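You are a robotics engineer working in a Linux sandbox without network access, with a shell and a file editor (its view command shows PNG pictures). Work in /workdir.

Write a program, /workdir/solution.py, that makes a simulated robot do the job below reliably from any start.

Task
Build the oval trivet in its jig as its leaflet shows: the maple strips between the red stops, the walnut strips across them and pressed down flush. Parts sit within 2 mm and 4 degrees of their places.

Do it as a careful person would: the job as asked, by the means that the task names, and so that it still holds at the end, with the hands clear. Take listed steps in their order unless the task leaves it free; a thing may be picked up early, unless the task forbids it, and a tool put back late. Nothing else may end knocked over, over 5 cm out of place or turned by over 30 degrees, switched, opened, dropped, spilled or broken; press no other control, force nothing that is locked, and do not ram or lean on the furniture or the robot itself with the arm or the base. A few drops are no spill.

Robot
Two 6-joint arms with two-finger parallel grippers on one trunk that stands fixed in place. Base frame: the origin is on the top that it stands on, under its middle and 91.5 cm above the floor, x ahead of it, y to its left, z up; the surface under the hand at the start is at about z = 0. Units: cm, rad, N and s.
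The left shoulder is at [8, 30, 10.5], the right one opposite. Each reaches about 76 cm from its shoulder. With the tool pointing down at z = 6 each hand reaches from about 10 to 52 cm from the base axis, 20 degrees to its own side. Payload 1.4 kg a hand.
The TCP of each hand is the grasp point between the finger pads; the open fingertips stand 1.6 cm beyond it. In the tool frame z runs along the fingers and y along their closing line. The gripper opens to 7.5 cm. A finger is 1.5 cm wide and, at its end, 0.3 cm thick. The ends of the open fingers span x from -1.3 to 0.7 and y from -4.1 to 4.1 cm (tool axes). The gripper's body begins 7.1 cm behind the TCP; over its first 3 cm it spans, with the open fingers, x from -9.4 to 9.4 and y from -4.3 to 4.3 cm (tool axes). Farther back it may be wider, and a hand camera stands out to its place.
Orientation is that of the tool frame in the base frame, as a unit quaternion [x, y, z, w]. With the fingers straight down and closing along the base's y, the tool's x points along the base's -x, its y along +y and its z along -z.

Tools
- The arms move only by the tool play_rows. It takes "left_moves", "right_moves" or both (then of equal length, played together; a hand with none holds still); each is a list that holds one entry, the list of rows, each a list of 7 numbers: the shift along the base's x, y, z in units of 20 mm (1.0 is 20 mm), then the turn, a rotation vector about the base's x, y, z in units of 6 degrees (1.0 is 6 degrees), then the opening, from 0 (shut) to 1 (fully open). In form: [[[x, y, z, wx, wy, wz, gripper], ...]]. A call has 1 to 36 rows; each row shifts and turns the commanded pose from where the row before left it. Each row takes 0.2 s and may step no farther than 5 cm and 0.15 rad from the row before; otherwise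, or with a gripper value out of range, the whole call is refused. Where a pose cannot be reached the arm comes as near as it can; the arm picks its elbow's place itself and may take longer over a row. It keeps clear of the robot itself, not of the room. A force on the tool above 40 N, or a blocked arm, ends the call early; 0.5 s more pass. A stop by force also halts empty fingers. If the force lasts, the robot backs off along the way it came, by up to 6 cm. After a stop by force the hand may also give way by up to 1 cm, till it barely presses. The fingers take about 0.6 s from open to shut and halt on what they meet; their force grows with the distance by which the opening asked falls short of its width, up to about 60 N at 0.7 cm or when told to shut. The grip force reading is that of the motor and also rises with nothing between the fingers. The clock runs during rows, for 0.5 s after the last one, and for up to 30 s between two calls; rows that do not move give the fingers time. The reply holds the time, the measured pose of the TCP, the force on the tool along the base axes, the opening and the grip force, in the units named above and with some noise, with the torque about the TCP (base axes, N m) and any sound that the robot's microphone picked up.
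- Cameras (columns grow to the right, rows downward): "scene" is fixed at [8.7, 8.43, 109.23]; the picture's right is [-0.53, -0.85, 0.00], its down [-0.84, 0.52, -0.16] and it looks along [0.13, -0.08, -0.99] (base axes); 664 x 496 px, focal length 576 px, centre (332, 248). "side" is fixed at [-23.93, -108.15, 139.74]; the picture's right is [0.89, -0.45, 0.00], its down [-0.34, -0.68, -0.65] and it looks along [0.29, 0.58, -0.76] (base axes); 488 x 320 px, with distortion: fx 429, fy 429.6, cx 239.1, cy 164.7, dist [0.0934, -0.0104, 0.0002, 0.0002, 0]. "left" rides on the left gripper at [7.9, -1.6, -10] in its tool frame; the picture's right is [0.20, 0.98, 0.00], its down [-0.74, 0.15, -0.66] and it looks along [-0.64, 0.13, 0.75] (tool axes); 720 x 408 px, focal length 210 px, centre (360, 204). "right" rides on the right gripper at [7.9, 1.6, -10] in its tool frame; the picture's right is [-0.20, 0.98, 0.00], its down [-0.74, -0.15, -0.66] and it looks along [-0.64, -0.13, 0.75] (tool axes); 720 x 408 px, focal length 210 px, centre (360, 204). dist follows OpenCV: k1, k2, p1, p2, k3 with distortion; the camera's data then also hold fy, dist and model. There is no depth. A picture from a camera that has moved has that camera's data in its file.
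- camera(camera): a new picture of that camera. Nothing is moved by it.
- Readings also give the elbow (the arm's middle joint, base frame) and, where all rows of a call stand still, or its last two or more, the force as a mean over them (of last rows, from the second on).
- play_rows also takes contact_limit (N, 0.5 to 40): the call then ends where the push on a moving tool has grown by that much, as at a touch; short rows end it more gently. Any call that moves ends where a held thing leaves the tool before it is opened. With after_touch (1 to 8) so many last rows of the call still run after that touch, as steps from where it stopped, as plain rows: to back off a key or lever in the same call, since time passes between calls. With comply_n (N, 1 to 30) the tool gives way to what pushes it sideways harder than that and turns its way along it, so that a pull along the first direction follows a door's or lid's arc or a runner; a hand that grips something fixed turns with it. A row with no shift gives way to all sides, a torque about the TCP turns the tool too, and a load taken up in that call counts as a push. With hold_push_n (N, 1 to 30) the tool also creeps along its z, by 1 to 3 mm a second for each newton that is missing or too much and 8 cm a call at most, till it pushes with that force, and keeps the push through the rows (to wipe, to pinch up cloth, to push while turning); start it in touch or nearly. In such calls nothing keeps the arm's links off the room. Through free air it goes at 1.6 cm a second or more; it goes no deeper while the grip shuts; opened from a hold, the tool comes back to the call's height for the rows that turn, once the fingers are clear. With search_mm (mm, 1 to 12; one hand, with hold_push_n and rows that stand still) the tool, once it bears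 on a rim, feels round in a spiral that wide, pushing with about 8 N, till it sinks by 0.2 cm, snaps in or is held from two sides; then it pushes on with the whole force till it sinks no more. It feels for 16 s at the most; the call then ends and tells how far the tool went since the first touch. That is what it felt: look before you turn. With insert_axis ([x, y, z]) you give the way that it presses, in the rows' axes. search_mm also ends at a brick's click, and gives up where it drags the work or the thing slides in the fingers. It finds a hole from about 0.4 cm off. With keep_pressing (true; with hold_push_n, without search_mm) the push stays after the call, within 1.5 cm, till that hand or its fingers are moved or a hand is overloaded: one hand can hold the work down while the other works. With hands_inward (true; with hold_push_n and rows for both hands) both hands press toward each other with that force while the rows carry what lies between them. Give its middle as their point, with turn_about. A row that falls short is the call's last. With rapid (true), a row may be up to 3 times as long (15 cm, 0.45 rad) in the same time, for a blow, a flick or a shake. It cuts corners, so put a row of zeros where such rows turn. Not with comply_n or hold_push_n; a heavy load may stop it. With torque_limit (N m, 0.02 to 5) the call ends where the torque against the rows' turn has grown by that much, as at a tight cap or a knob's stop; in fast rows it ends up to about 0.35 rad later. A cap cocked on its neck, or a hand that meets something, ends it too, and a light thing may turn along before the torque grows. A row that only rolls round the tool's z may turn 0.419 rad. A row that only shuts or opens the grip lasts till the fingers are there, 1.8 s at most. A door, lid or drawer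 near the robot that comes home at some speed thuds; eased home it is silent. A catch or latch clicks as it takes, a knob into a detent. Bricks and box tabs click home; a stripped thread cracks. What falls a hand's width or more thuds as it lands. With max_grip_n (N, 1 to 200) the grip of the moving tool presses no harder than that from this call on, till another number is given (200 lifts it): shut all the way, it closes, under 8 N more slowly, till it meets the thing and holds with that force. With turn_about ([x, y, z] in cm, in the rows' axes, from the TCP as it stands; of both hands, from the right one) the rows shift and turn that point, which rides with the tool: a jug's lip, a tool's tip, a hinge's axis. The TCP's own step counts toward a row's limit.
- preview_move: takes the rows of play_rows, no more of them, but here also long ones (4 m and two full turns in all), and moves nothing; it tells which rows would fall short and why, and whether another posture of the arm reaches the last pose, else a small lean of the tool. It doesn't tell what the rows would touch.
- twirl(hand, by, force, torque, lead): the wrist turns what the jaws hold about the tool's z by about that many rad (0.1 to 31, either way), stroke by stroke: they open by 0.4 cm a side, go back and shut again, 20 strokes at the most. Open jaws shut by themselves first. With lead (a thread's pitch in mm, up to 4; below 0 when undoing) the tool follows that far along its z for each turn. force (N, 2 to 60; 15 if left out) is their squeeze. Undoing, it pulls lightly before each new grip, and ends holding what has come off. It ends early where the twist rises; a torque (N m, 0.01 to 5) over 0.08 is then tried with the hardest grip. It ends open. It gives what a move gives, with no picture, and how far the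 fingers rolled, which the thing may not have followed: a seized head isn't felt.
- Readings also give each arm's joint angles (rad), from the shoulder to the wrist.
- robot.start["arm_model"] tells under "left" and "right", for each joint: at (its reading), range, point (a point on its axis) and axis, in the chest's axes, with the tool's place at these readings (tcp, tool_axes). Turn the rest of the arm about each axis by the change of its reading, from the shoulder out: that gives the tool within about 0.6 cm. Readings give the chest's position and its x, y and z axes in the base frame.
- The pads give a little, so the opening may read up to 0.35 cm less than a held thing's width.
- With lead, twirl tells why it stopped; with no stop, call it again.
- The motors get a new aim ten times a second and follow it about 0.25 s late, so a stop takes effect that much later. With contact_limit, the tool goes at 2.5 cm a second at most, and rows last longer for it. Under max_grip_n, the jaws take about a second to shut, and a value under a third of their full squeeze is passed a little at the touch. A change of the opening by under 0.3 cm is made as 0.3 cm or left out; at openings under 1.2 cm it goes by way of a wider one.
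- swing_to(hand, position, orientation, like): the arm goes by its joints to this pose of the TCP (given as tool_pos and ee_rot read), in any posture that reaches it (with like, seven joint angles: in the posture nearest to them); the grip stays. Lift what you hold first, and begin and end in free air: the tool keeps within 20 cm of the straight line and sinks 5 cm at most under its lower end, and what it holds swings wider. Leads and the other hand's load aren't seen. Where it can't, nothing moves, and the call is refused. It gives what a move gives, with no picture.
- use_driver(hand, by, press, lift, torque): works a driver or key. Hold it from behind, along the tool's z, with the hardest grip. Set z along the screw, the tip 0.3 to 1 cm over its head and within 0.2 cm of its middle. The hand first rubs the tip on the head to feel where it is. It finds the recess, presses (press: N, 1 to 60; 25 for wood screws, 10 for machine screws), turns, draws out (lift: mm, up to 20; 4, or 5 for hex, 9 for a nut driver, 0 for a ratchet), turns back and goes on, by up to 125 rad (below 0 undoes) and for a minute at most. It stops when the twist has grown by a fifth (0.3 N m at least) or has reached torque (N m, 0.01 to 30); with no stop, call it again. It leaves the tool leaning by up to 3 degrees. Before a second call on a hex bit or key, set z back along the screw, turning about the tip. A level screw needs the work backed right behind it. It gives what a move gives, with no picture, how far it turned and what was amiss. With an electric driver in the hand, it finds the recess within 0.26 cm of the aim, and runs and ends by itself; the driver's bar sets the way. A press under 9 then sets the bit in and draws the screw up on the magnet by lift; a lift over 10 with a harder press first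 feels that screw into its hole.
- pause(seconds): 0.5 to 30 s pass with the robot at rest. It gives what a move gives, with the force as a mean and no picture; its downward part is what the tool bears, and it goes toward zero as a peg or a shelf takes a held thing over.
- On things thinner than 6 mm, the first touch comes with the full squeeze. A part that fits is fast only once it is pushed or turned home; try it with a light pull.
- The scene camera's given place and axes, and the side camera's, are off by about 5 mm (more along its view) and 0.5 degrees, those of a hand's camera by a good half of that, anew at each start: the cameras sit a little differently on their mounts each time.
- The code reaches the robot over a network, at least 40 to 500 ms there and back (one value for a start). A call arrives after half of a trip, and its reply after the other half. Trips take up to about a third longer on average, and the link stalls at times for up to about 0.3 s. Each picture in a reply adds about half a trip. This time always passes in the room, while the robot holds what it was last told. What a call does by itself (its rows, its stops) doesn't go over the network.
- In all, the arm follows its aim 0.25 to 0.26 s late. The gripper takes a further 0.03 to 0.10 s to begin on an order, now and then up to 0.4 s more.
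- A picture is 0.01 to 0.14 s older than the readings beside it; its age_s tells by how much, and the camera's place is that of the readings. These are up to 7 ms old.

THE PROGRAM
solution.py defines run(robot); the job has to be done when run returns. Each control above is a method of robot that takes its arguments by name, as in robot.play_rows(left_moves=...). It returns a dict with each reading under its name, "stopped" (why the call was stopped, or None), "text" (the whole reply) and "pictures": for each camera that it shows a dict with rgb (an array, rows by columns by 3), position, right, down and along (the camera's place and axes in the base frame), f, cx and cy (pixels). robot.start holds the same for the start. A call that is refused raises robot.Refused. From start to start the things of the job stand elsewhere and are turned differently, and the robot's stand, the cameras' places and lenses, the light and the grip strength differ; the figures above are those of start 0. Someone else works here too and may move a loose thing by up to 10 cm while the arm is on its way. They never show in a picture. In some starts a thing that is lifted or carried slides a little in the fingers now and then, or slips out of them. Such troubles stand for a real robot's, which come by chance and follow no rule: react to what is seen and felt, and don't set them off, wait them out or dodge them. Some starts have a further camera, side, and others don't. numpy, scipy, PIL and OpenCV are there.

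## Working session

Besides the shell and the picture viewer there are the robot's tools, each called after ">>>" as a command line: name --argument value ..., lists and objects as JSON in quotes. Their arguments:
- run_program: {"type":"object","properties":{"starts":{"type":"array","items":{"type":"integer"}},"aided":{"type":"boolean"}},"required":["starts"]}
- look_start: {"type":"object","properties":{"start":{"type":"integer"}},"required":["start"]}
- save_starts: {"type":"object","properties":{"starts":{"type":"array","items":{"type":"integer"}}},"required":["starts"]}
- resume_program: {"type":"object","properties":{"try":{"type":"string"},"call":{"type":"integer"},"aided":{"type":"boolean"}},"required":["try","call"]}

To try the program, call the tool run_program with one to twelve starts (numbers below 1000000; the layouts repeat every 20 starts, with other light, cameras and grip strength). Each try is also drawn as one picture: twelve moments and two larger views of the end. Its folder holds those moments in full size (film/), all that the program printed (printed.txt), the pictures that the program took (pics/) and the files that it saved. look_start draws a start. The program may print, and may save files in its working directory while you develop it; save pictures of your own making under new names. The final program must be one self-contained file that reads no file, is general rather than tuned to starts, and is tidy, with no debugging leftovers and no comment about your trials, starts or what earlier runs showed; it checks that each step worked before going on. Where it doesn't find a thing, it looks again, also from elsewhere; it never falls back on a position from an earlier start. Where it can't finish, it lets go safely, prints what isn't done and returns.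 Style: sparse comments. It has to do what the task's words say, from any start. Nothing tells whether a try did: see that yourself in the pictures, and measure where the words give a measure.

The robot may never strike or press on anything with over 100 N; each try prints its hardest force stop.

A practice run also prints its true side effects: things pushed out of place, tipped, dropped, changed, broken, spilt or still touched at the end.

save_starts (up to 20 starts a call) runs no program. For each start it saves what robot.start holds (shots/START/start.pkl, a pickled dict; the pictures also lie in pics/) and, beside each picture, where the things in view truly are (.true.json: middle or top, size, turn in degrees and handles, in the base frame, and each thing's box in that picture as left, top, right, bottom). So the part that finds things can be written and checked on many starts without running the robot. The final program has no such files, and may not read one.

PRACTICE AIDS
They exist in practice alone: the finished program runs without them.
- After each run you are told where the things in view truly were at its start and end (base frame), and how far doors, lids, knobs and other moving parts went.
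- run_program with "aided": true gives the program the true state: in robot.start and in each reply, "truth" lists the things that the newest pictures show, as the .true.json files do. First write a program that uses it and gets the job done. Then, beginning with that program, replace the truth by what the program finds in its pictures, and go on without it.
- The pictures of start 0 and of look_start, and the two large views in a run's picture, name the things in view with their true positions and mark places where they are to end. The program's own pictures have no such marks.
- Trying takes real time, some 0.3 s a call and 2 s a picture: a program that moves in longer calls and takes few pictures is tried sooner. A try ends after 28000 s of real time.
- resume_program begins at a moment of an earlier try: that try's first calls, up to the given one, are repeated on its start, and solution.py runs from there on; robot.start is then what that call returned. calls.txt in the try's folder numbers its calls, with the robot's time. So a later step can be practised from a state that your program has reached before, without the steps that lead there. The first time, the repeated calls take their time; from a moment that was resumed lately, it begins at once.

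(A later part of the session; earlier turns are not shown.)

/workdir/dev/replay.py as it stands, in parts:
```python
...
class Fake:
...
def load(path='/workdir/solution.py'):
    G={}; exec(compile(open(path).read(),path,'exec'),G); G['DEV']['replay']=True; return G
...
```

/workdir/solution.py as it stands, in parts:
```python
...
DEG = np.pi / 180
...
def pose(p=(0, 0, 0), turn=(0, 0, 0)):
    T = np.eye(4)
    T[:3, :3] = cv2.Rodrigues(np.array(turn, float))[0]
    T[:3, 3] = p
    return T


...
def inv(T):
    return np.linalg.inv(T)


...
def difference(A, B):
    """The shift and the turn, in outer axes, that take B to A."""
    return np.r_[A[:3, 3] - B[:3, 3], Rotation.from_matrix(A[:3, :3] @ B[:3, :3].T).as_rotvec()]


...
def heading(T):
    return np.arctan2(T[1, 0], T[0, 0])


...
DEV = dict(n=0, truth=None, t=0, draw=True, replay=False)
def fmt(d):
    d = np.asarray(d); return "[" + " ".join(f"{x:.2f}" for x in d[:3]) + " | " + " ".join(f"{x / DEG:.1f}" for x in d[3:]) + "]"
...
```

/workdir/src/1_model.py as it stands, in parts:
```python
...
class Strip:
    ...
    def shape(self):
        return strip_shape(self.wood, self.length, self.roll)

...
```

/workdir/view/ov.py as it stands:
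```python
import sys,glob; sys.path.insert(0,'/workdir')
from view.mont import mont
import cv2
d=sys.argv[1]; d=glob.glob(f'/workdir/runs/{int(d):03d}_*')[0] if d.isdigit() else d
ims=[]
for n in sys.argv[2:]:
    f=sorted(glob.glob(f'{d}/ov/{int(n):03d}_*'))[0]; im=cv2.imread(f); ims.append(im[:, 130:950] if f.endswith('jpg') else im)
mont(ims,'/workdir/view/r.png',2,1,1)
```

View /workdir/runs/010_start0/film.png

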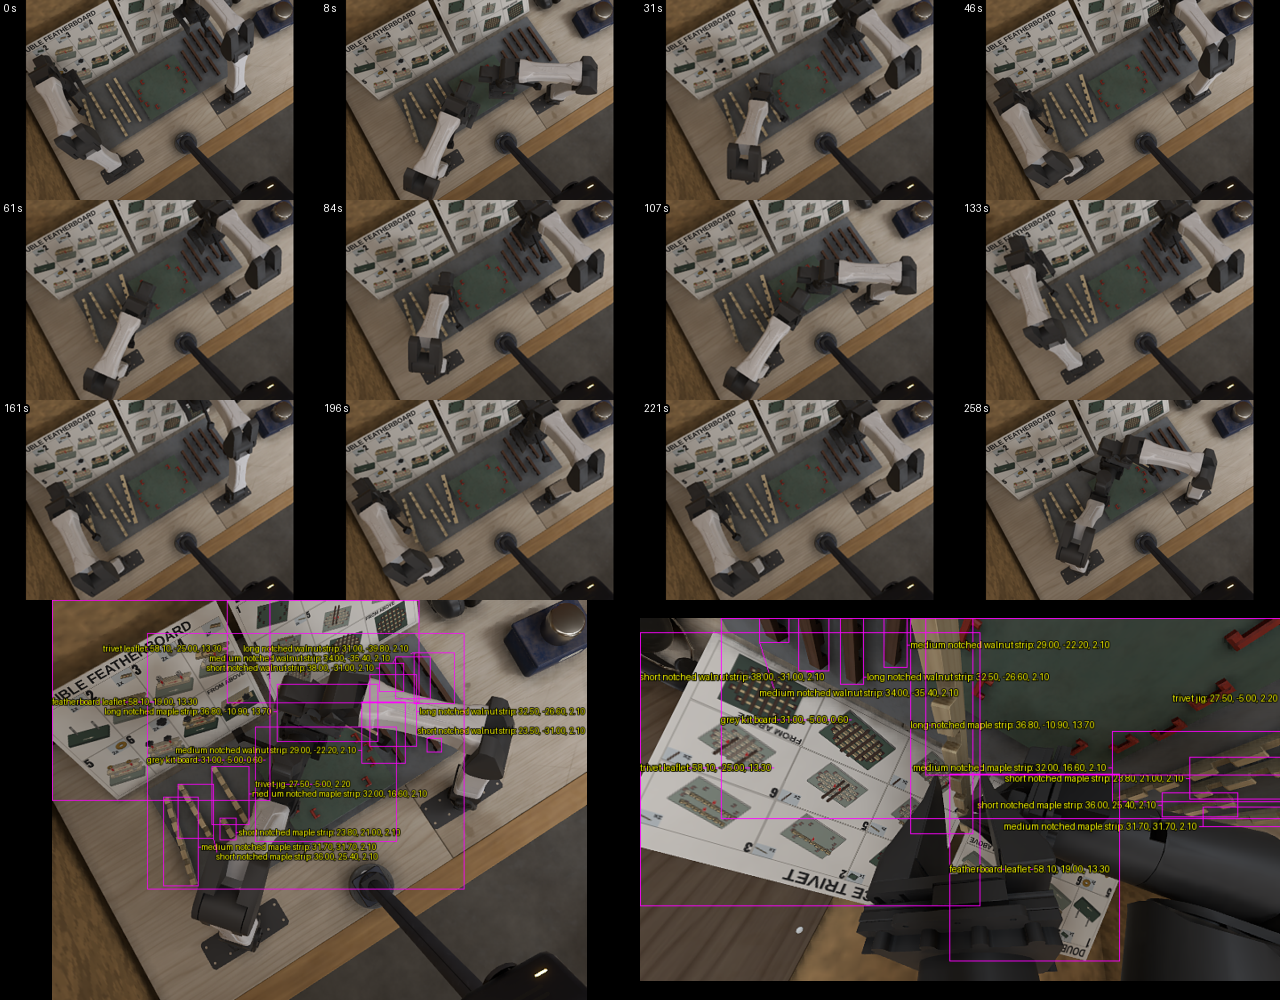

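```bash
cd /workdir && cat > dev/calls.py <<'E'
import sys,glob; sys.path.insert(0,'/workdir/dev')
from replay import *
d=glob.glob(f'/workdir/runs/{sys.argv[1]}')[0]; want=[]
for a in sys.argv[2:]:
    lo,_,hi=a.partition('-'); want+=range(int(lo),int(hi or lo)+1)
with open(d+'/log.pkl','rb') as f:
    for n in range(max(want)+1):
        try: name,r=pickle.load(f)
        except EOFError: break
        if n in want and name!='camera':
            print(n,name,r['t'],*[f"| {s[0]} {r[s+'_tool_pos']} w {r[s+'_grip_width']} gf {r[s+'_grasp_force']} F {r[s+'_ft_force']}" for s in('left','right')], r['stopped'] and r['stopped'][:30], [l[:80] for l in r['text'].split('\n') if 'sound' in l])
        elif n in want: print(n,name)
E
python3 dev/calls.py '010_start0' 16-18 36-47 82-84 99-110; grep -n "look [lr]" runs/010_start0/log.txt | tail -4 | cut -c1-260
```

```text
16 play_rows 35.5 | l [30.4, 11.83, 3.42] w 1.1 gf 59.7 F [0.1, 0.6, 0.7] | r [29.69, -29.89, 13.42] w 7.5 gf 0.1 F [-0.2, 0.3, 0.7] None []
17 play_rows 39.0 | l [30.02, 7.39, 8.78] w 0.0 gf 45.1 F [-0.9, 0.8, -0.7] | r [29.69, -29.89, 13.42] w 7.5 gf 0.1 F [-0.3, 0.6, 0.5] stopped in row 14 (left hand): []
18 play_rows 40.5 | l [30.03, 7.4, 8.79] w 0.0 gf 44.4 F [0.4, -0.5, 0.0] | r [29.69, -29.89, 13.42] w 7.5 gf 0.0 F [1.1, -0.9, 0.4] None []
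36 play_rows 86.0 | l [24.61, 12.67, 3.18] w 1.69 gf 59.8 F [-0.8, 0.9, 0.1] | r [29.94, -29.45, 13.85] w 3.0 gf 0.1 F [0.8, 0.7, 0.0] None []
37 play_rows 87.9 | l [24.67, 12.63, 10.55] w 0.0 gf 43.1 F [1.7, -0.8, 0.5] | r [29.93, -29.45, 13.85] w 3.0 gf 0.0 F [-0.1, 1.2, 0.1] stopped in row 7 (left hand):  []
38 play_rows 89.5 | l [24.68, 12.6, 10.54] w 0.0 gf 42.7 F [0.4, 0.7, -0.6] | r [29.94, -29.45, 13.85] w 3.0 gf 0.0 F [0.5, -1.2, 0.1] None []
39 play_rows 91.8 | l [25.63, 20.25, 13.53] w 0.0 gf 42.7 F [0.4, -0.4, -0.6] | r [29.94, -29.45, 13.85] w 3.0 gf 0.0 F [0.0, 0.3, 0.8] None []
40 play_rows 94.0 | l [25.62, 20.25, 13.53] w 0.0 gf 42.3 F [0.7, -0.1, 0.8] | r [25.61, -19.76, 13.83] w 3.0 gf 0.0 F [-1.4, -0.8, 0.1] None []
41 camera
42 play_rows 96.8 | l [33.59, 32.17, 13.72] w 0.0 gf 42.3 F [-0.8, 0.4, 0.2] | r [25.62, -19.76, 13.83] w 3.0 gf 0.1 F [-0.8, -0.4, -0.5] None []
43 play_rows 99.2 | l [33.6, 32.17, 13.72] w 0.0 gf 43.4 F [-1.9, 0.6, -0.6] | r [33.69, -32.16, 13.92] w 3.0 gf 0.1 F [-1.5, 0.9, 0.2] None []
44 camera
45 play_rows 103.8 | l [15.17, 9.48, 13.82] w 0.0 gf 42.9 F [0.5, -0.4, -0.6] | r [33.7, -32.16, 13.93] w 3.0 gf 0.1 F [-0.6, 0.3, -0.6] None []
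46 play_rows 106.9 | l [15.16, 9.48, 13.81] w 0.0 gf 42.4 F [-0.1, -0.1, 0.2] | r [18.96, -10.48, 13.87] w 3.0 gf 0.0 F [0.0, 1.4, 0.6] None []
47 play_rows 108.7 | l [15.17, 9.49, 13.81] w 3.0 gf 0.1 F [-0.4, -0.4, 0.9] | r [18.96, -10.49, 13.87] w 3.0 gf 0.0 F [1.0, 1.0, 0.6] None []
82 play_rows 188.7 | l [24.06, 12.56, 3.23] w 1.69 gf 60.0 F [0.8, -0.4, 2.1] | r [29.78, -30.58, 13.55] w 7.45 gf 0.2 F [1.3, 0.6, 0.2] None []
83 play_rows 191.4 | l [24.71, 12.14, 10.67] w 0.0 gf 45.9 F [-0.8, 1.2, -0.9] | r [29.78, -30.58, 13.56] w 7.45 gf 0.0 F [-0.2, 0.2, 0.9] stopped in row 11 (left hand): []
84 play_rows 192.9 | l [24.71, 12.16, 10.68] w 0.0 gf 46.4 F [-0.1, 0.1, -0.7] | r [29.78, -30.58, 13.55] w 7.45 gf 0.0 F [-0.3, 0.7, -0.4] None []
99 play_rows 229.6 | l [23.84, 12.31, 3.13] w 1.69 gf 60.0 F [1.0, -0.2, -0.6] | r [29.89, -30.23, 13.56] w 7.45 gf 0.0 F [-0.1, 0.7, 0.3] None []
100 play_rows 237.6 | l [39.88, -2.06, 13.68] w 1.69 gf 60.1 F [0.0, -0.4, 1.0] | r [29.89, -30.23, 13.56] w 7.45 gf 0.0 F [-0.2, 0.2, -0.1] None []
101 play_rows 241.2 | l [38.29, -2.0, 14.39] w 1.69 gf 60.1 F [0.4, -0.3, 0.9] | r [29.89, -30.23, 13.56] w 7.45 gf 0.1 F [0.2, -0.5, -1.2] None []
102 play_rows 244.2 | l [38.29, -1.99, 14.37] w 1.69 gf 60.2 F [0.1, 0.0, 1.6] | r [28.44, -10.36, 21.91] w 7.45 gf 0.1 F [-0.2, -1.0, -0.4] None []
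103 camera
104 play_rows 247.1 | l [38.28, -1.99, 14.36] w 1.69 gf 60.0 F [0.3, -0.1, 0.2] | r [31.16, -7.99, 18.78] w 3.21 gf 0.0 F [0.1, -1.3, -1.4] None []
105 camera
106 play_rows 249.7 | l [38.28, -1.99, 14.35] w 1.69 gf 60.7 F [0.2, -0.1, 1.0] | r [31.33, -7.47, 16.92] w 3.21 gf 0.0 F [-0.9, 0.5, 1.2] None []
107 camera
108 play_rows 251.9 | l [38.28, -1.99, 14.34] w 1.69 gf 59.7 F [0.2, 0.3, -0.3] | r [31.32, -7.47, 16.9] w 3.21 gf 0.1 F [-0.8, -1.4, 0.5] None []
109 play_rows 256.1 | l [41.89, -6.68, 14.69] w 1.69 gf 59.9 F [-10.4, 14.0, -2.0] | r [33.09, -10.02, 17.3] w 3.1 gf 0.2 F [7.6, -10.4, 1.4] None []
110 play_rows 257.6 | l [41.89, -6.69, 14.69] w 1.69 gf 60.1 F [-8.5, 12.6, -1.6] | r [33.09, -10.03, 17.3] w 3.1 gf 0.1 F [6.9, -11.0, 2.3] None []
65: 98     look l [-0.02 0.00 0.00 | 0.0 0.1 -0.1] sd 0.17 0.78 23:0.78/171 21:0.76/106 21:0.64/223 14:0.69/79 14:0.82/311 board:0.92/132 jig:0.80/355 fingers:0.24/105
68:103     look r [-0.12 -0.08 -0.04 | -0.0 0.0 0.2] sd 0.31 0.75 20:0.93/107 17:0.89/80 17:0.89/76 10:0.88/89 23:0.55/146 other hand:0.06/161 board:0.46/110 jig:0.80/134 fingers:0.82/66
71:105     look r [-0.03 0.02 0.00 | -0.0 0.0 0.1] sd 0.24 0.72 20:0.90/98 17:0.92/65 10:0.90/76 23:0.59/176 other hand:0.07/87 board:0.49/111 jig:0.67/138 fingers:0.89/85
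73:107     look r [0.04 0.00 0.02 | 0.0 -0.1 -0.0] sd 0.17 0.66 20:0.91/105 17:0.89/80 10:0.90/87 23:0.32/186 other hand:0.09/81 board:0.33/89 jig:0.76/134 fingers:0.86/86
```

```bash
cd /workdir && python3 view/ov.py 'runs/010_start0' 35 103 105 107
```

```text
(no output)
```

View /workdir/view/r.png

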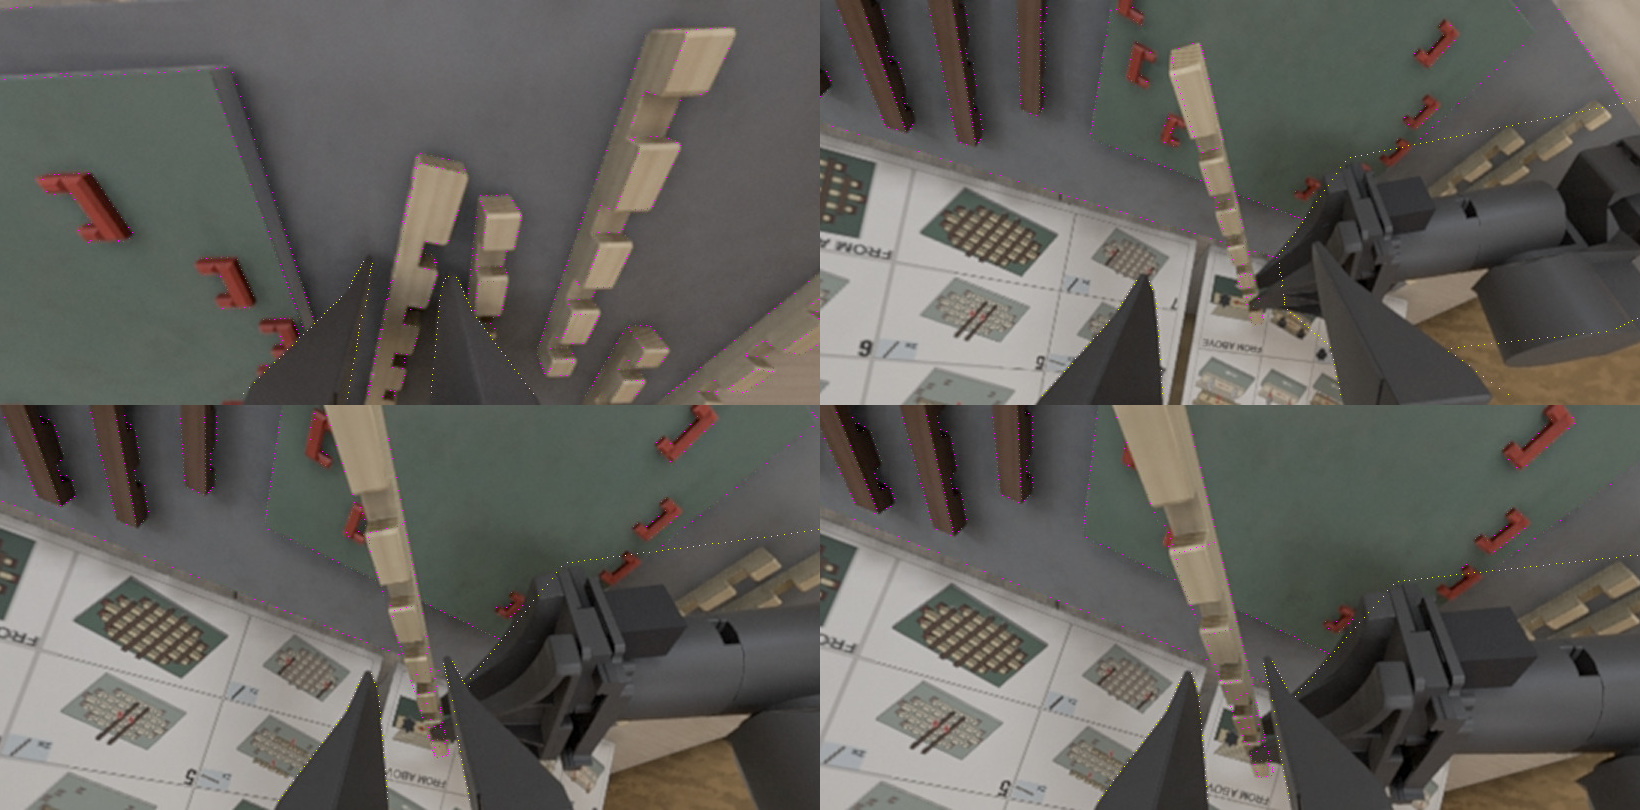

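```bash
cd /workdir && grep -v "look [lr]\|take error\|rolls" runs/010_start12/log.txt | cut -c1-170 | head -110
```

```text
  4 survey kit [32.2   0.12] 0 21.2:[ 3.8 34.4  2.1]@0 21.2:[ 4.6 21.4  2.1]@0 23.8:[ 3.8 16.9  2.1]@0 14.2:[-3.4 25.6  2.1]@0 14.2:[ 8.6 30.1  2.1]@0 20.0:[  2.2 -39.   
  4 STEP (4, 23.8, 0)
  7 fingers left [0.79, 0.79, 0.79, 0.78, 0.8] [0.02 0.16 -0.24 | 0.2 -0.0 -0.1] True
  9   sits? [ 17.2   8.4 -15.4  -1.4  -1.4] 0.76 TRUE [ 3.5 17.2 -1.4] yaw 0.0 tilt 0
  9 take left [-0.61 0.00 -0.42 | 0.0 -20.0 0.0] [1. 1.]
 14   width 1.12 lag [0.02 0.02 0.14 | 0.2 0.1 0.3]
 18   hover miss [-0.19 -0.02 -0.03  0.36  0.09] TRUE [-0.2  0.2  1.3] yaw -90.0 tilt 1
 20   hover miss [-0.02  0.03 -0.07  0.08 -0.14] TRUE [-0.2  0.1  1. ] yaw -90.0 tilt 1
 22   down [-0.14  0.06  0.06  0.02  0.54] lag [-0.05 0.18 -0.40 | 0.8 0.5 0.0] [ 1.3  0.8 11.9] TRUE [-0.1 -0.2  0.2] yaw -90.0 tilt 1
 24   down [-0.08  0.03  0.04 -0.01  0.49] lag [-0.10 0.15 -0.50 | 0.8 0.7 -0.3] [ 0.1  2.1 11.9] TRUE [ 0.  -0.1  0.2] yaw -90.0 tilt 1
 27   hover miss [-0.05 -0.26 -0.24 -0.08  0.04] TRUE [-0.5  0.1  1. ] yaw -90.0 tilt 1
 29   hover miss [ 0.03 -0.18 -0.03 -0.01 -0.  ] TRUE [-0.4 -0.   1. ] yaw -89.0 tilt 0
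 31   hover miss [ 0.02 -0.15 -0.01 -0.05 -0.12] TRUE [-0.4 -0.   1. ] yaw -90.0 tilt 0
 33   hover miss [-0.01 -0.11 -0.07 -0.06 -0.15] TRUE [-0.4  0.1  0.9] yaw -90.0 tilt 0
 35   hover miss [ 0.02 -0.01 -0.15 -0.05 -0.06] TRUE [-0.4  0.   1. ] yaw -90.0 tilt 0
 37   hover miss [ 0.02  0.04 -0.05  0.03  0.04] TRUE [-0.3 -0.   1.1] yaw -90.0 tilt 0
 39   down [0.08 0.31 0.24 0.55 0.62] lag [0.06 -0.02 -0.75 | 0.5 0.1 -0.1] [-0.7 -0.1 14.5] TRUE [-0.3  0.1  0.6] yaw -90.0 tilt 0
 41   down [0.06 0.33 0.23 0.58 0.62] lag [0.18 0.16 -0.85 | 0.9 -0.1 0.1] [ 0.   1.  13.9] TRUE [-0.3  0.   0.6] yaw -90.0 tilt 0
 44   hover miss [-0.16 -0.21 -0.09 -0.02 -0.09] TRUE [-0.4  0.2  1. ] yaw -90.0 tilt 0
 46   hover miss [-0.02 -0.1   0.02  0.06  0.1 ] TRUE [-0.3  0.1  1.1] yaw -90.0 tilt 0
 48   hover miss [-0.01 -0.05 -0.01  0.04  0.01] TRUE [-0.2  0.   1. ] yaw -90.0 tilt 0
 50   down [0.02 0.26 0.04 0.6  0.07] lag [-0.06 -0.03 -0.46 | -0.1 0.2 -0.3] [-0.1  0.  11.3] TRUE [-0.1 -0.   0.3] yaw -89.0 tilt 2
 52   down [-0.    0.26  0.06  0.62  0.09] lag [-0.02 0.14 -0.60 | 0.4 0.0 -0.3] [-0.4  1.9 12.9] TRUE [-0.1 -0.1  0.3] yaw -90.0 tilt 1
 53 SETBACK the strip won't go in
 54 put down at [34.6 16.   2.1] 0
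 68 survey kit [32.46  0.09] 0 21.2:[ 3.8 34.4  2.1]@-0 21.2:[ 4.7 21.4  2.1]@-0 23.8:[ 2.4 15.9  2.1]@-0 14.2:[ 8.5 30.1  2.1]@-0 14.2:[-3.5 25.7  2.1]@-0 20.0:[  1.7 -3
 68 STEP (4, 23.8, 0)
 71   sits? [ 15.96   9.65 -14.15  -1.4   -1.4 ] 0.84 TRUE [ 2.3 16.  -1.4] yaw 0.0 tilt 0
 71 take left [-0.61 0.00 -0.42 | 0.0 -20.0 0.0] [1.  0.9]
 76   width 1.1 lag [-0.07 -0.03 -0.02 | -0.1 0.2 -0.0]
 80   hover miss [-0.11  0.04 -0.08 -0.02 -0.18] TRUE [0.  0.1 0.9] yaw -90.0 tilt 1
 82   hover miss [-0.04  0.   -0.06 -0.17 -0.21] TRUE [ 0.  -0.   0.8] yaw -90.0 tilt 0
 84   down [-0.07  0.02  0.02 -0.02  0.44] lag [0.03 0.03 -0.38 | 0.2 -0.0 0.0] [0.4 1.2 6.7] TRUE [ 0.  -0.1  0.2] yaw -90.0 tilt 1
 86   down [-0.02  0.01 -0.01 -0.03  0.38] lag [0.03 -0.01 -0.44 | 0.3 0.2 -0.1] [0.5 0.7 9.2] TRUE [ 0.  -0.1  0.2] yaw -90.0 tilt 1
 91   sits? [ 0.05 -0.16 -0.29 -0.04 -0.18] 0.66 TRUE [ 0. -0.  0.] yaw -90.0 tilt 0
 91 STEP (4, 23.8, 0)
 93   sits? [ 0.18 -0.39 -0.44 -0.03 -0.38] 0.77 TRUE [0. 0. 0.] yaw -90.0 tilt 0
 93 take left [-0.61 0.00 -0.42 | 0.0 -20.0 0.0] [1. 1.]
102   width 1.1 lag [0.05 0.03 -0.04 | 0.1 -0.3 0.1]
106   hover miss [-0.13 -0.12 -0.28  0.3   0.3 ] TRUE [-0.3 -0.   1.4] yaw -91.0 tilt 0
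108   hover miss [-0.08 -0.06 -0.11  0.04 -0.  ] TRUE [-0.2  0.   1.1] yaw -90.0 tilt 0
110   hover miss [-0.07 -0.08 -0.08 -0.04 -0.13] TRUE [-0.2 -0.1  1. ] yaw -90.0 tilt 0
112   down [-0.19  0.03  0.07 -0.04  0.56] lag [-0.06 0.02 -0.43 | 0.4 0.3 -0.2] [ 0.9  0.2 10.5] TRUE [-0.1 -0.2  0.3] yaw -90.0 tilt 2
114   down [-0.12  0.03 -0.   -0.03  0.45] lag [0.02 0.07 -0.46 | 0.3 0.2 -0.0] [-0.4  2.1  9.6] TRUE [ 0.  -0.2  0.2] yaw -90.0 tilt 1
117   hover miss [-0.09 -0.23  0.02  0.08  0.11] TRUE [-0.2 -0.   1.2] yaw -90.0 tilt 0
119   hover miss [-0.03 -0.16 -0.02  0.    0.01] TRUE [-0.2 -0.1  1.1] yaw -90.0 tilt 0
121   hover miss [-0.07 -0.09 -0.07 -0.09 -0.11] TRUE [-0.2 -0.1  1. ] yaw -90.0 tilt 0
123   down [-0.18  0.01  0.03 -0.05  0.51] lag [0.00 0.06 -0.40 | 0.2 0.4 0.0] [ 1.6 -0.6 10.3] TRUE [-0.1 -0.2  0.3] yaw -90.0 tilt 1
125   down [-0.1  -0.05 -0.03 -0.05  0.43] lag [-0.05 0.02 -0.43 | 0.2 0.6 -0.1] [-0.6  4.   8.4] TRUE [ 0.  -0.1  0.2] yaw -90.0 tilt 1
128   hover miss [-0.14 -0.07 -0.05  0.15  0.19] TRUE [-0.2 -0.   1.3] yaw -90.0 tilt 0
130   hover miss [-0.12 -0.08 -0.07  0.05  0.07] TRUE [-0.2 -0.   1.2] yaw -90.0 tilt 0
132   hover miss [-0.11 -0.1  -0.08 -0.08 -0.16] TRUE [-0.2 -0.   1. ] yaw -90.0 tilt 0
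134   hover miss [ 0.07 -0.02 -0.03 -0.03 -0.03] TRUE [-0.2 -0.2  1.1] yaw -90.0 tilt 0
136   down [-0.23 -0.05  0.02 -0.06  0.53] lag [-0.09 0.01 -0.46 | 0.2 0.2 -0.3] [0.2 0.6 9.2] TRUE [-0.1 -0.3  0.3] yaw -90.0 tilt 1
138   down [-0.16 -0.07 -0.09 -0.07  0.46] lag [-0.01 0.08 -0.45 | 0.3 0.5 -0.3] [ 0.   1.  10.2] TRUE [-0.1 -0.2  0.2] yaw -90.0 tilt 1
139 SETBACK the strip won't go in
140 put down at [34.6 16.   2.1] 0
156 STOPPED right None ['right hand out of reach, approached as far as the arm can: row 12 (row 12: the arm would meet the other arm; short by 1.0 cm and 0.035 rad)']
156 SETBACK out of reach
170 fingers right [0.88, 0.88, 0.88, 0.88, 0.89] [0.12 0.10 -0.10 | -0.1 -0.0 0.0] True
182 survey kit [32.46  0.29] 0 21.2:[ 3.5 34.3  2.1]@-0 21.2:[ 4.5 21.5  2.1]@-0 23.8:[ 2.3 15.8  2.1]@-0 14.2:[ 8.5 30.   2.1]@-0 14.2:[-3.5 26.   2.1]@-0 20.0:[  5.  -2
182 STEP (4, 23.8, 0)
185   sits? [ 15.86   9.58 -14.22  -1.4   -1.4 ] 0.88 TRUE [ 2.3 15.8 -1.4] yaw 0.0 tilt 0
185 take left [-0.61 0.00 -0.42 | 0.0 -20.0 0.0] [1.   0.85]
190   width 1.1 lag [0.04 0.03 0.07 | 0.0 0.1 0.0]
194   hover miss [-0.13 -0.09 -0.25  0.16  0.  ] TRUE [-0.   0.3  1.2] yaw -91.0 tilt 1
196   hover miss [-0.01  0.   -0.24 -0.01 -0.11] TRUE [0.1 0.2 1. ] yaw -91.0 tilt 0
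198   hover miss [-0.02 -0.06 -0.21 -0.19 -0.25] TRUE [0.1 0.2 0.8] yaw -90.0 tilt 0
200   hover miss [ 0.07  0.01 -0.09 -0.01  0.06] TRUE [0.1 0.1 1.1] yaw -90.0 tilt 0
202   hover miss [-0.03 -0.06 -0.1  -0.04 -0.01] TRUE [0.1 0.2 1. ] yaw -90.0 tilt 0
204   hover miss [-0.02 -0.03  0.01 -0.01  0.06] TRUE [0.2 0.2 1.1] yaw -90.0 tilt 0
206   down [ 0.17 -0.06 -0.06  0.43  0.05] lag [0.12 -0.04 -0.43 | 0.3 -0.3 -0.2] [-0.4 -1.   5.1] TRUE [0.  0.1 0.2] yaw -90.0 tilt 1
208   down [ 0.04 -0.04 -0.03  0.02  0.09] lag [0.19 0.15 -0.34 | 0.3 -0.2 -0.3] [-0.7 -0.5  7.3] TRUE [ 0.  0. -0.] yaw -90.0 tilt 0
213   sits? [-0.02 -0.24 -0.3  -0.24 -0.11] 0.76 TRUE [0. 0. 0.] yaw -90.0 tilt 0
213 STEP (4, 23.8, 0)
215   sits? [ 0.13 -0.    0.05  0.02 -0.09] 0.76 TRUE [0. 0. 0.] yaw -90.0 tilt 0
215 STEP (4, 21.2, 1)
217   sits? [ 21.65   9.5  -11.7   -1.4   -1.4 ] 0.8 TRUE [-3.4 -0.   0. ] yaw -90.0 tilt 0
217 take left [-0.61 0.00 -0.42 | 0.0 -20.0 0.0] [1. 1.]
222   width 1.1 lag [0.02 -0.04 0.04 | 0.1 0.1 -0.1]
226   hover miss [-0.21 -0.12 -0.24  0.17  0.02] TRUE [-0.4  0.2  1.2] yaw -90.0 tilt 0
228   hover miss [-0.04  0.07 -0.06 -0.06 -0.11] TRUE [-0.2  0.   1. ] yaw -90.0 tilt 1
230   down [-0.02  0.09  0.05 -0.02  0.12] lag [-0.12 -0.01 -0.27 | 0.2 0.8 0.0] [-1.1  0.   2.3] TRUE [0.  0.  0.1] yaw -90.0 tilt 1
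235   sits? [-0.14  0.11  0.02 -0.22 -0.14] 0.83 TRUE [ 0. -0.  0.] yaw -90.0 tilt 0
235 STEP (4, 21.2, -1)
237   sits? [ 34.84   3.67 -17.53  -1.4   -1.4 ] 0.87 TRUE [ 3.4  0.  -0. ] yaw -90.0 tilt 0
237 take left [-0.61 0.00 -0.42 | 0.0 -20.0 0.0] [1. 1.]
242   width 1.1 lag [0.00 0.10 0.13 | -0.1 0.1 0.1]
246   hover miss [-0.04  0.05 -0.13  0.03 -0.01] TRUE [-0.2 -0.   1. ] yaw -90.0 tilt 0
248   hover miss [ 0.01 -0.07 -0.19  0.01  0.01] TRUE [-0.3 -0.1  1. ] yaw -90.0 tilt 0
250   hover miss [ 0.05 -0.06 -0.08  0.01  0.04] TRUE [-0.2 -0.1  1. ] yaw -90.0 tilt 1
252   down [-0.05  0.33  0.    0.62  0.42] lag [0.07 -0.02 -0.69 | 0.3 0.1 -0.2] [ 0.7  1.9 16.5] TRUE [-0.2 -0.1  0.5] yaw -89.0 tilt 1
254   down [-0.01  0.29 -0.05  0.62  0.03] lag [0.07 0.09 -0.64 | 0.6 -0.0 -0.4] [-1.5  3.5 14.6] TRUE [-0.1 -0.1  0.3] yaw -89.0 tilt 2
257   hover miss [-0.13 -0.32 -0.28 -0.04 -0.34] TRUE [-0.4  0.   0.8] yaw -89.0 tilt 1
259   hover miss [-0.05 -0.15 -0.09 -0.07  0.03] TRUE [-0.3  0.   0.9] yaw -89.0 tilt 1
261   hover miss [0.1  0.03 0.01 0.16 0.27] TRUE [-0.1 -0.2  1.2] yaw -90.0 tilt 0
263   hover miss [-0.08 -0.11 -0.12 -0.02 -0.02] TRUE [-0.3  0.   0.9] yaw -90.0 tilt 1
265   hover miss [-0.07 -0.1  -0.12 -0.02 -0.01] TRUE [-0.2  0.   0.9] yaw -90.0 tilt 1
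267   hover miss [ 0.01  0.04  0.07 -0.   -0.04] TRUE [-0.1 -0.1  0.9] yaw -89.0 tilt 0
269   down [ 0.    0.23 -0.04  0.63  0.05] lag [-0.00 -0.05 -0.57 | 0.3 0.3 -0.2] [-0.3  0.8 13.7] TRUE [-0.1 -0.1  0.3] yaw -89.0 tilt 2
271   down [ 0.03  0.06 -0.07  0.05  0.02] lag [-0.05 0.09 -0.39 | 0.4 0.1 0.2] [-1.1  4.1  9.4] TRUE [-0.  -0.1  0. ] yaw -90.0 tilt 0
276   sits? [0.02 0.03 0.01 0.05 0.04] 0.58 TRUE [-0.  -0.1  0. ] yaw -90.0 tilt 0
276 STEP (4, 14.2, 2)
278   sits? [26.03 17.58  3.38 -1.4  -1.4 ] 0.77 TRUE [-3.4  0.   0. ] yaw -90.0 tilt 0
278 take left [-0.61 0.00 -0.42 | 0.0 -20.0 0.0] [1. 1.]
283   width 1.1 lag [-0.01 0.00 0.05 | 0.0 0.0 0.0]
285   held again 0.7 0.58 0.71 0.58 [-0.00 0.01 0.01 | 0.1 0.1 0.0]
287   held again 0.65 0.53 0.67 0.53 [0.00 -0.02 -0.02 | 0.0 0.0 -0.0]
287   hover miss [-0.01 -0.13 -0.26  0.14  0.11] TRUE [0.3 0.1 1.3] yaw -91.0 tilt 1
289   held again 0.66 0.53 0.64 0.53 [0.01 -0.05 -0.04 | -0.1 0.0 -0.0]
```

```bash
cd /workdir && python3 - <<'E'
import pickle,glob
for s in range(20):
    st=pickle.load(open(f'shots/{s}/start.pkl','rb'))
    print(s,*[f"{k}:{p['rgb'].shape[1]}x{p['rgb'].shape[0]} f{p['f']:.0f} {'D' if p.get('dist') is not None else ''}" for k,p in st['pictures'].items()])
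E
grep "look [lr]" runs/010_start12/log.txt | sed -n 5,20p | cut -c1-230; python3 view/ov.py runs/010_start12 27 37 39 91
```

```text
0 scene:664x496 f576  right:720x408 f210  left:720x408 f210  side:488x320 f429 D
1 scene:664x496 f540  right:720x408 f210  left:720x408 f210  side:488x320 f420 D
2 scene:664x496 f474  right:720x408 f210  left:720x408 f210  side:488x320 f429 D
3 scene:664x496 f586  right:720x408 f210  left:720x408 f210  side:488x320 f362 D
4 scene:664x496 f576  right:720x408 f210  left:720x408 f210  side:488x320 f429 D
5 scene:664x496 f495  right:720x408 f210  left:720x408 f210  side:488x320 f429 D
6 scene:664x496 f627  right:720x408 f210  left:720x408 f210  side:488x320 f359 D
7 scene:664x496 f679  right:720x408 f210  left:720x408 f210  side:488x320 f429 D
8 scene:664x496 f610  right:720x408 f210  left:720x408 f210  side:488x320 f405 D
9 scene:664x496 f570  right:720x408 f210  left:720x408 f210  side:488x320 f429 D
10 scene:664x496 f486  right:720x408 f210  left:720x408 f210  side:488x320 f376 D
11 scene:664x496 f681  right:720x408 f210  left:720x408 f210  side:488x320 f429 D
12 scene:664x496 f676  right:720x408 f210  left:720x408 f210  side:488x320 f395 D
13 scene:664x496 f585  right:720x408 f210  left:720x408 f210  side:488x320 f429 D
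14 scene:664x496 f568  right:720x408 f210  left:720x408 f210  side:488x320 f429 D
15 scene:664x496 f616  right:720x408 f210  left:720x408 f210  side:488x320 f429 D
16 scene:664x496 f573  right:720x408 f210  left:720x408 f210  side:488x320 f429 D
17 scene:664x496 f553  right:720x408 f210  left:720x408 f210  side:488x320 f429 D
18 scene:664x496 f544  right:720x408 f210  left:720x408 f210  side:488x320 f429 D
19 scene:664x496 f550  right:720x408 f210  left:720x408 f210  side:488x320 f416 D
 16     look l [0.09 0.15 -0.27 | -0.3 -0.9 0.2] sd 0.60 0.7 H23:0.83/227 board:0.55/212 jig:0.79/238 fingers:0.52/112 hold [-0.05 -0.01 -0.03 | 0.3 -0.3 -0.0]
 18     look l [-0.08 0.13 0.12 | 0.4 0.3 0.2] sd 0.19 0.78 H23:0.71/229 board:0.54/167 jig:0.92/270 fingers:0.51/111 hold [0.02 -0.01 -0.04 | -0.3 0.2 0.0]
 20     look l [-0.04 0.05 0.02 | 0.1 0.3 0.1] sd 0.17 0.84 H23:0.75/231 board:0.70/164 jig:0.92/266 fingers:0.53/111 hold [0.01 -0.00 -0.01 | -0.1 0.0 0.1]
 22     look l [0.05 0.01 0.15 | -0.2 0.2 0.3] sd 0.20 0.9 H23:0.75/229 board:0.88/175 jig:0.91/275 fingers:0.51/111 hold [-0.00 0.00 0.00 | 0.1 -0.3 0.0]
 24     look l [0.01 0.02 0.01 | -0.1 0.1 0.1] sd 0.17 0.9 H23:0.76/225 board:0.93/174 jig:0.91/282 fingers:0.53/112 hold [0.00 -0.00 -0.01 | 0.1 -0.3 0.0]
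 27     look l [-0.08 -0.02 -0.20 | 0.1 0.3 -0.0] sd 0.19 0.86 H23:0.74/228 board:0.93/167 jig:0.83/264 fingers:0.56/112 hold [-0.00 -0.00 -0.01 | 0.1 -0.0 -0.0]
 29     look l [0.00 0.01 -0.00 | -0.0 0.0 0.0] sd 0.17 0.85 H23:0.74/228 board:0.93/170 jig:0.80/284 fingers:0.54/112 hold [0.00 -0.00 -0.00 | 0.0 0.0 -0.0]
 31     look l [-0.02 -0.02 0.02 | -0.0 0.0 0.0] sd 0.17 0.87 H23:0.74/232 board:0.93/169 jig:0.84/264 fingers:0.53/112 hold [0.00 0.00 0.00 | -0.0 0.0 -0.0]
 33     look l [-0.02 -0.00 -0.01 | 0.0 0.0 0.0] sd 0.17 0.87 H23:0.76/229 board:0.93/166 jig:0.84/263 fingers:0.50/112 hold [0.00 -0.00 -0.00 | -0.0 -0.0 0.0]
 35     look l [-0.13 -0.09 -0.03 | 0.0 0.0 -0.2] sd 0.17 0.86 H23:0.76/230 board:0.93/167 jig:0.83/268 fingers:0.52/112 hold [-0.00 -0.00 -0.00 | 0.0 -0.0 -0.0]
 37     look l [-0.01 -0.02 0.04 | -0.0 -0.0 -0.0] sd 0.17 0.87 H23:0.74/230 board:0.92/171 jig:0.83/266 fingers:0.55/112 hold [-0.00 0.00 -0.00 | -0.0 -0.0 0.0]
 39     look l [-0.01 -0.04 0.14 | -0.1 -0.3 -0.1] sd 0.18 0.91 H23:0.71/229 board:0.92/171 jig:0.91/269 fingers:0.57/111 hold [-0.00 0.00 0.02 | 0.1 0.4 -0.0]
 41     look l [0.08 0.07 0.02 | -0.1 0.0 0.3] sd 0.17 0.93 H23:0.75/228 board:0.92/175 jig:0.94/292 fingers:0.51/111 hold [0.01 -0.00 -0.01 | 0.1 0.9 0.1]
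 44     look l [0.01 0.08 -0.19 | 0.3 0.1 0.1] sd 0.17 0.89 H23:0.73/226 board:0.93/172 jig:0.89/272 fingers:0.55/111 hold [0.00 -0.00 -0.01 | -0.0 0.0 -0.0]
 46     look l [-0.02 -0.02 0.05 | -0.0 -0.1 -0.0] sd 0.17 0.87 H23:0.72/228 board:0.91/173 jig:0.90/263 fingers:0.52/111 hold [-0.00 0.00 0.01 | 0.0 -0.0 -0.0]
 48     look l [-0.03 0.01 -0.03 | 0.0 0.0 0.0] sd 0.17 0.89 H23:0.74/225 board:0.91/174 jig:0.91/269 fingers:0.52/111 hold [0.00 0.00 -0.01 | -0.1 0.0 -0.0]
```

View /workdir/view/r.png

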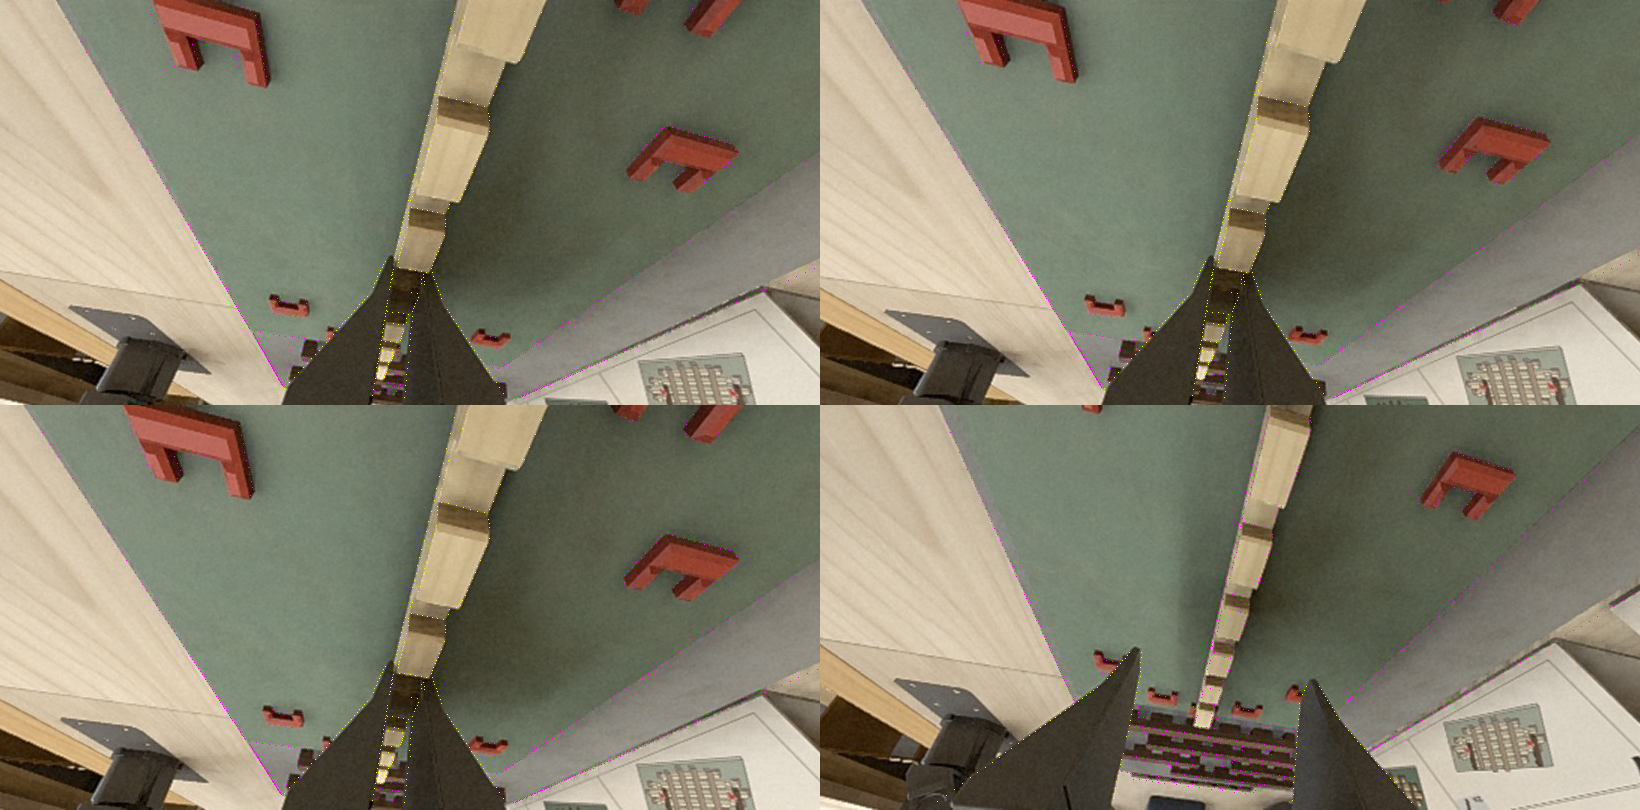

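```bash
cd /workdir && cat > dev/t_jig.py <<'E'
import sys; sys.path.insert(0,'/workdir/dev')
from replay import *
import io,contextlib
d='/workdir/runs/'+sys.argv[1]; G=load(d+'/solution.py'); G['DEV']['looks']={}; G['DEV']['draw']=False
os.chdir('/workdir/view/rp')
with contextlib.redirect_stdout(io.StringIO()):
    try: G['run'](Fake(d,G,int(sys.argv[2])))
    except Done: pass
globals().update({k:v for k,v in G.items() if k!='load'})
for n,(view,T,b,spread,before,held) in DEV['looks'].items():
    print(n,'jig',b['jig'].T[:2,3].round(2),round(heading(b['jig'].T)/DEG,2),'board',b['board'].T[:2,3].round(2),round(heading(b['board'].T)/DEG,2),'cam in jig',fmt(difference(inv(b['jig'].T)@T,pose(turn=(0,0,0))))[:22], 'strip', (inv(b['jig'].T)@T@b[held].T)[:3,3].round(2) if held else '')
E
python3 dev/t_jig.py 010_start12 52; python3 dev/calls.py 010_start12 17-51
```

```text
7 jig [32.5   0.12] 0.07 board [ 3.251e+01 -1.000e-02] 0.01 cam in jig [-13.34 11.21 20.77 |  strip 
9 jig [32.46  0.08] 0.05 board [ 3.253e+01 -1.000e-02] 0.02 cam in jig [-11.91 15.57 18.36 |  strip 
11 jig [32.5   0.06] 0.04 board [ 3.252e+01 -1.000e-02] 0.02 cam in jig [-8.21 15.66 12.48 | 7 strip 
13 jig [3.252e+01 3.000e-02] 0.01 board [ 3.251e+01 -1.000e-02] 0.03 cam in jig [-8.19 15.88 9.91 | 79 strip 
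16 jig [32.36  0.05] -0.22 board [ 3.254e+01 -1.000e-02] 0.04 cam in jig [-1.63 12.11 14.15 | 1 strip [0.05 0.4  6.6 ]
18 jig [32.27  0.14] -0.14 board [ 3.254e+01 -1.000e-02] 0.04 cam in jig [-1.64 11.82 12.47 | 1 strip [-0.19  0.26  4.73]
20 jig [32.21  0.18] 0.03 board [ 3.254e+01 -1.000e-02] 0.03 cam in jig [-1.53 11.67 12.17 | 1 strip [-0.19  0.09  4.47]
22 jig [32.21  0.2 ] 0.41 board [ 3.253e+01 -1.000e-02] 0.0 cam in jig [-1.51 11.65 11.15 | 1 strip [-0.06 -0.14  3.78]
24 jig [32.2   0.19] 0.58 board [ 3.253e+01 -1.000e-02] -0.02 cam in jig [-1.54 11.65 11.18 | 1 strip [-0.04 -0.08  3.74]
27 jig [32.11  0.2 ] 0.5 board [ 3.254e+01 -1.000e-02] -0.01 cam in jig [-1.80 11.72 12.14 | 1 strip [-0.42  0.12  4.48]
29 jig [32.09  0.18] 0.47 board [ 3.254e+01 -1.000e-02] -0.02 cam in jig [-1.77 11.60 12.19 | 1 strip [-0.27  0.04  4.49]
31 jig [32.08  0.19] 0.48 board [ 3.254e+01 -1.000e-02] -0.02 cam in jig [-1.78 11.59 12.14 | 1 strip [-0.25  0.05  4.42]
33 jig [32.07  0.21] 0.5 board [ 3.254e+01 -1.000e-02] -0.03 cam in jig [-1.75 11.61 12.13 | 1 strip [-0.26  0.08  4.4 ]
35 jig [32.1   0.22] 0.51 board [ 3.254e+01 -1.000e-02] -0.03 cam in jig [-1.65 11.62 12.13 | 1 strip [-0.25  0.05  4.44]
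37 jig [32.08  0.23] 0.5 board [ 3.254e+01 -1.000e-02] -0.03 cam in jig [-1.60 11.63 12.21 | 1 strip [-0.17  0.05  4.53]
39 jig [32.12  0.19] 0.52 board [ 3.254e+01 -1.000e-02] -0.04 cam in jig [-1.80 11.74 11.65 | 1 strip [-0.28  0.08  4.09]
41 jig [32.09  0.14] 0.54 board [ 3.255e+01 -1.000e-02] -0.05 cam in jig [-1.78 11.82 11.51 | 1 strip [-0.28  0.06  4.1 ]
44 jig [32.06  0.17] 0.52 board [ 3.255e+01 -1.000e-02] -0.05 cam in jig [-1.87 11.94 11.90 | 1 strip [-0.32  0.23  4.45]
46 jig [32.03  0.18] 0.53 board [ 3.256e+01 -1.000e-02] -0.05 cam in jig [-1.79 11.83 11.98 | 1 strip [-0.21  0.08  4.58]
48 jig [32.04  0.17] 0.54 board [ 3.256e+01 -1.000e-02] -0.06 cam in jig [-1.74 11.81 11.94 | 1 strip [-0.2   0.08  4.52]
50 jig [32.09  0.18] 0.69 board [ 3.255e+01 -1.000e-02] -0.07 cam in jig [-1.71 11.78 11.23 | 1 strip [-0.15  0.02  3.83]
52 jig [32.12  0.16] 0.72 board [ 3.255e+01 -1.000e-02] -0.08 cam in jig [-1.67 11.96 10.91 | 1 strip [-0.16 -0.    3.85]
17 play_rows 40.0 | l [32.56, 1.2, 5.74] w 1.12 gf 58.9 F [0.3, 0.6, 0.6] | r [29.94, -29.97, 13.5] w 7.5 gf 0.0 F [-0.2, 1.5, 0.0] None []
18 camera
19 play_rows 42.0 | l [32.54, 1.02, 5.46] w 1.12 gf 58.9 F [0.1, 0.5, 0.5] | r [29.94, -29.97, 13.5] w 7.5 gf 0.1 F [-0.4, 0.8, 0.3] None []
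20 camera
21 play_rows 44.7 | l [32.6, 0.79, 4.56] w 1.12 gf 58.9 F [1.3, 0.8, 11.9] | r [29.94, -29.97, 13.5] w 7.5 gf 0.1 F [-1.1, -0.3, -0.6] None []
22 camera
23 play_rows 49.4 | l [32.6, 0.84, 4.51] w 1.12 gf 59.0 F [0.1, 2.1, 11.9] | r [29.94, -29.97, 13.5] w 7.5 gf 0.0 F [-0.4, -0.2, 0.0] None []
24 camera
25 play_rows 51.8 | l [32.61, 0.85, 6.46] w 1.12 gf 58.9 F [0.8, -1.3, -0.4] | r [29.94, -29.97, 13.5] w 7.5 gf 0.1 F [-0.2, 0.0, -0.1] None []
26 play_rows 53.2 | l [32.2, 1.1, 5.48] w 1.12 gf 59.3 F [0.3, -0.9, -0.2] | r [29.94, -29.97, 13.5] w 7.5 gf 0.0 F [-0.3, -0.6, 0.4] None []
27 camera
28 play_rows 55.1 | l [32.34, 1.01, 5.54] w 1.12 gf 58.7 F [0.3, -0.6, -0.2] | r [29.94, -29.97, 13.5] w 7.5 gf 0.1 F [0.1, 0.0, -0.1] None []
29 camera
30 play_rows 57.0 | l [32.35, 1.01, 5.44] w 1.12 gf 58.9 F [-0.5, 0.0, -0.6] | r [29.94, -29.97, 13.5] w 7.5 gf 0.0 F [0.3, 0.1, -0.1] None []
31 camera
32 play_rows 59.0 | l [32.38, 1.06, 5.43] w 1.12 gf 59.2 F [0.8, -1.0, 0.9] | r [29.94, -29.97, 13.5] w 7.5 gf 0.0 F [0.7, -0.3, 0.8] None []
33 camera
34 play_rows 60.9 | l [32.54, 1.12, 5.49] w 1.12 gf 58.8 F [1.1, -1.2, 0.9] | r [29.94, -29.97, 13.5] w 7.5 gf 0.0 F [-0.1, 0.5, -0.6] None []
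35 camera
36 play_rows 62.8 | l [32.58, 1.13, 5.55] w 1.12 gf 58.8 F [-1.2, 0.5, -2.3] | r [29.94, -29.97, 13.5] w 7.5 gf 0.2 F [-0.4, -0.1, 0.4] None []
37 camera
38 play_rows 65.6 | l [32.53, 1.22, 4.93] w 1.12 gf 58.6 F [-0.7, -0.1, 14.5] | r [29.94, -29.97, 13.5] w 7.5 gf 0.1 F [0.5, 0.0, 0.4] None []
39 camera
40 play_rows 70.4 | l [32.47, 1.09, 4.9] w 1.12 gf 59.3 F [0.0, 1.0, 13.9] | r [29.94, -29.97, 13.5] w 7.5 gf 0.2 F [0.6, -0.2, -0.6] None []
41 camera
42 play_rows 72.9 | l [32.4, 1.21, 6.72] w 1.12 gf 59.3 F [0.4, -0.7, -1.5] | r [29.94, -29.97, 13.5] w 7.5 gf 0.0 F [-0.2, -0.6, 0.9] None []
43 play_rows 74.4 | l [32.35, 1.19, 5.43] w 1.12 gf 59.2 F [0.4, -1.4, -0.6] | r [29.94, -29.97, 13.5] w 7.5 gf 0.0 F [0.7, -0.4, -0.4] None []
44 camera
45 play_rows 76.3 | l [32.48, 1.07, 5.53] w 1.12 gf 59.0 F [-2.4, 2.1, -0.6] | r [29.93, -29.97, 13.5] w 7.5 gf 0.1 F [-0.1, -0.2, 0.1] None []
46 camera
47 play_rows 78.2 | l [32.49, 1.04, 5.49] w 1.12 gf 59.1 F [-1.5, 1.7, -0.4] | r [29.93, -29.97, 13.5] w 7.5 gf 0.0 F [-0.8, 0.5, -0.6] None []
48 camera
49 play_rows 81.0 | l [32.61, 1.05, 4.63] w 1.12 gf 58.7 F [-0.1, 0.0, 11.3] | r [29.93, -29.97, 13.5] w 7.5 gf 0.0 F [0.9, 0.3, -0.4] None []
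50 camera
51 play_rows 85.7 | l [32.58, 0.97, 4.53] w 1.12 gf 59.0 F [-0.4, 1.9, 12.9] | r [29.93, -29.97, 13.5] w 7.5 gf 0.0 F [-0.8, -0.7, 0.0] None []
```

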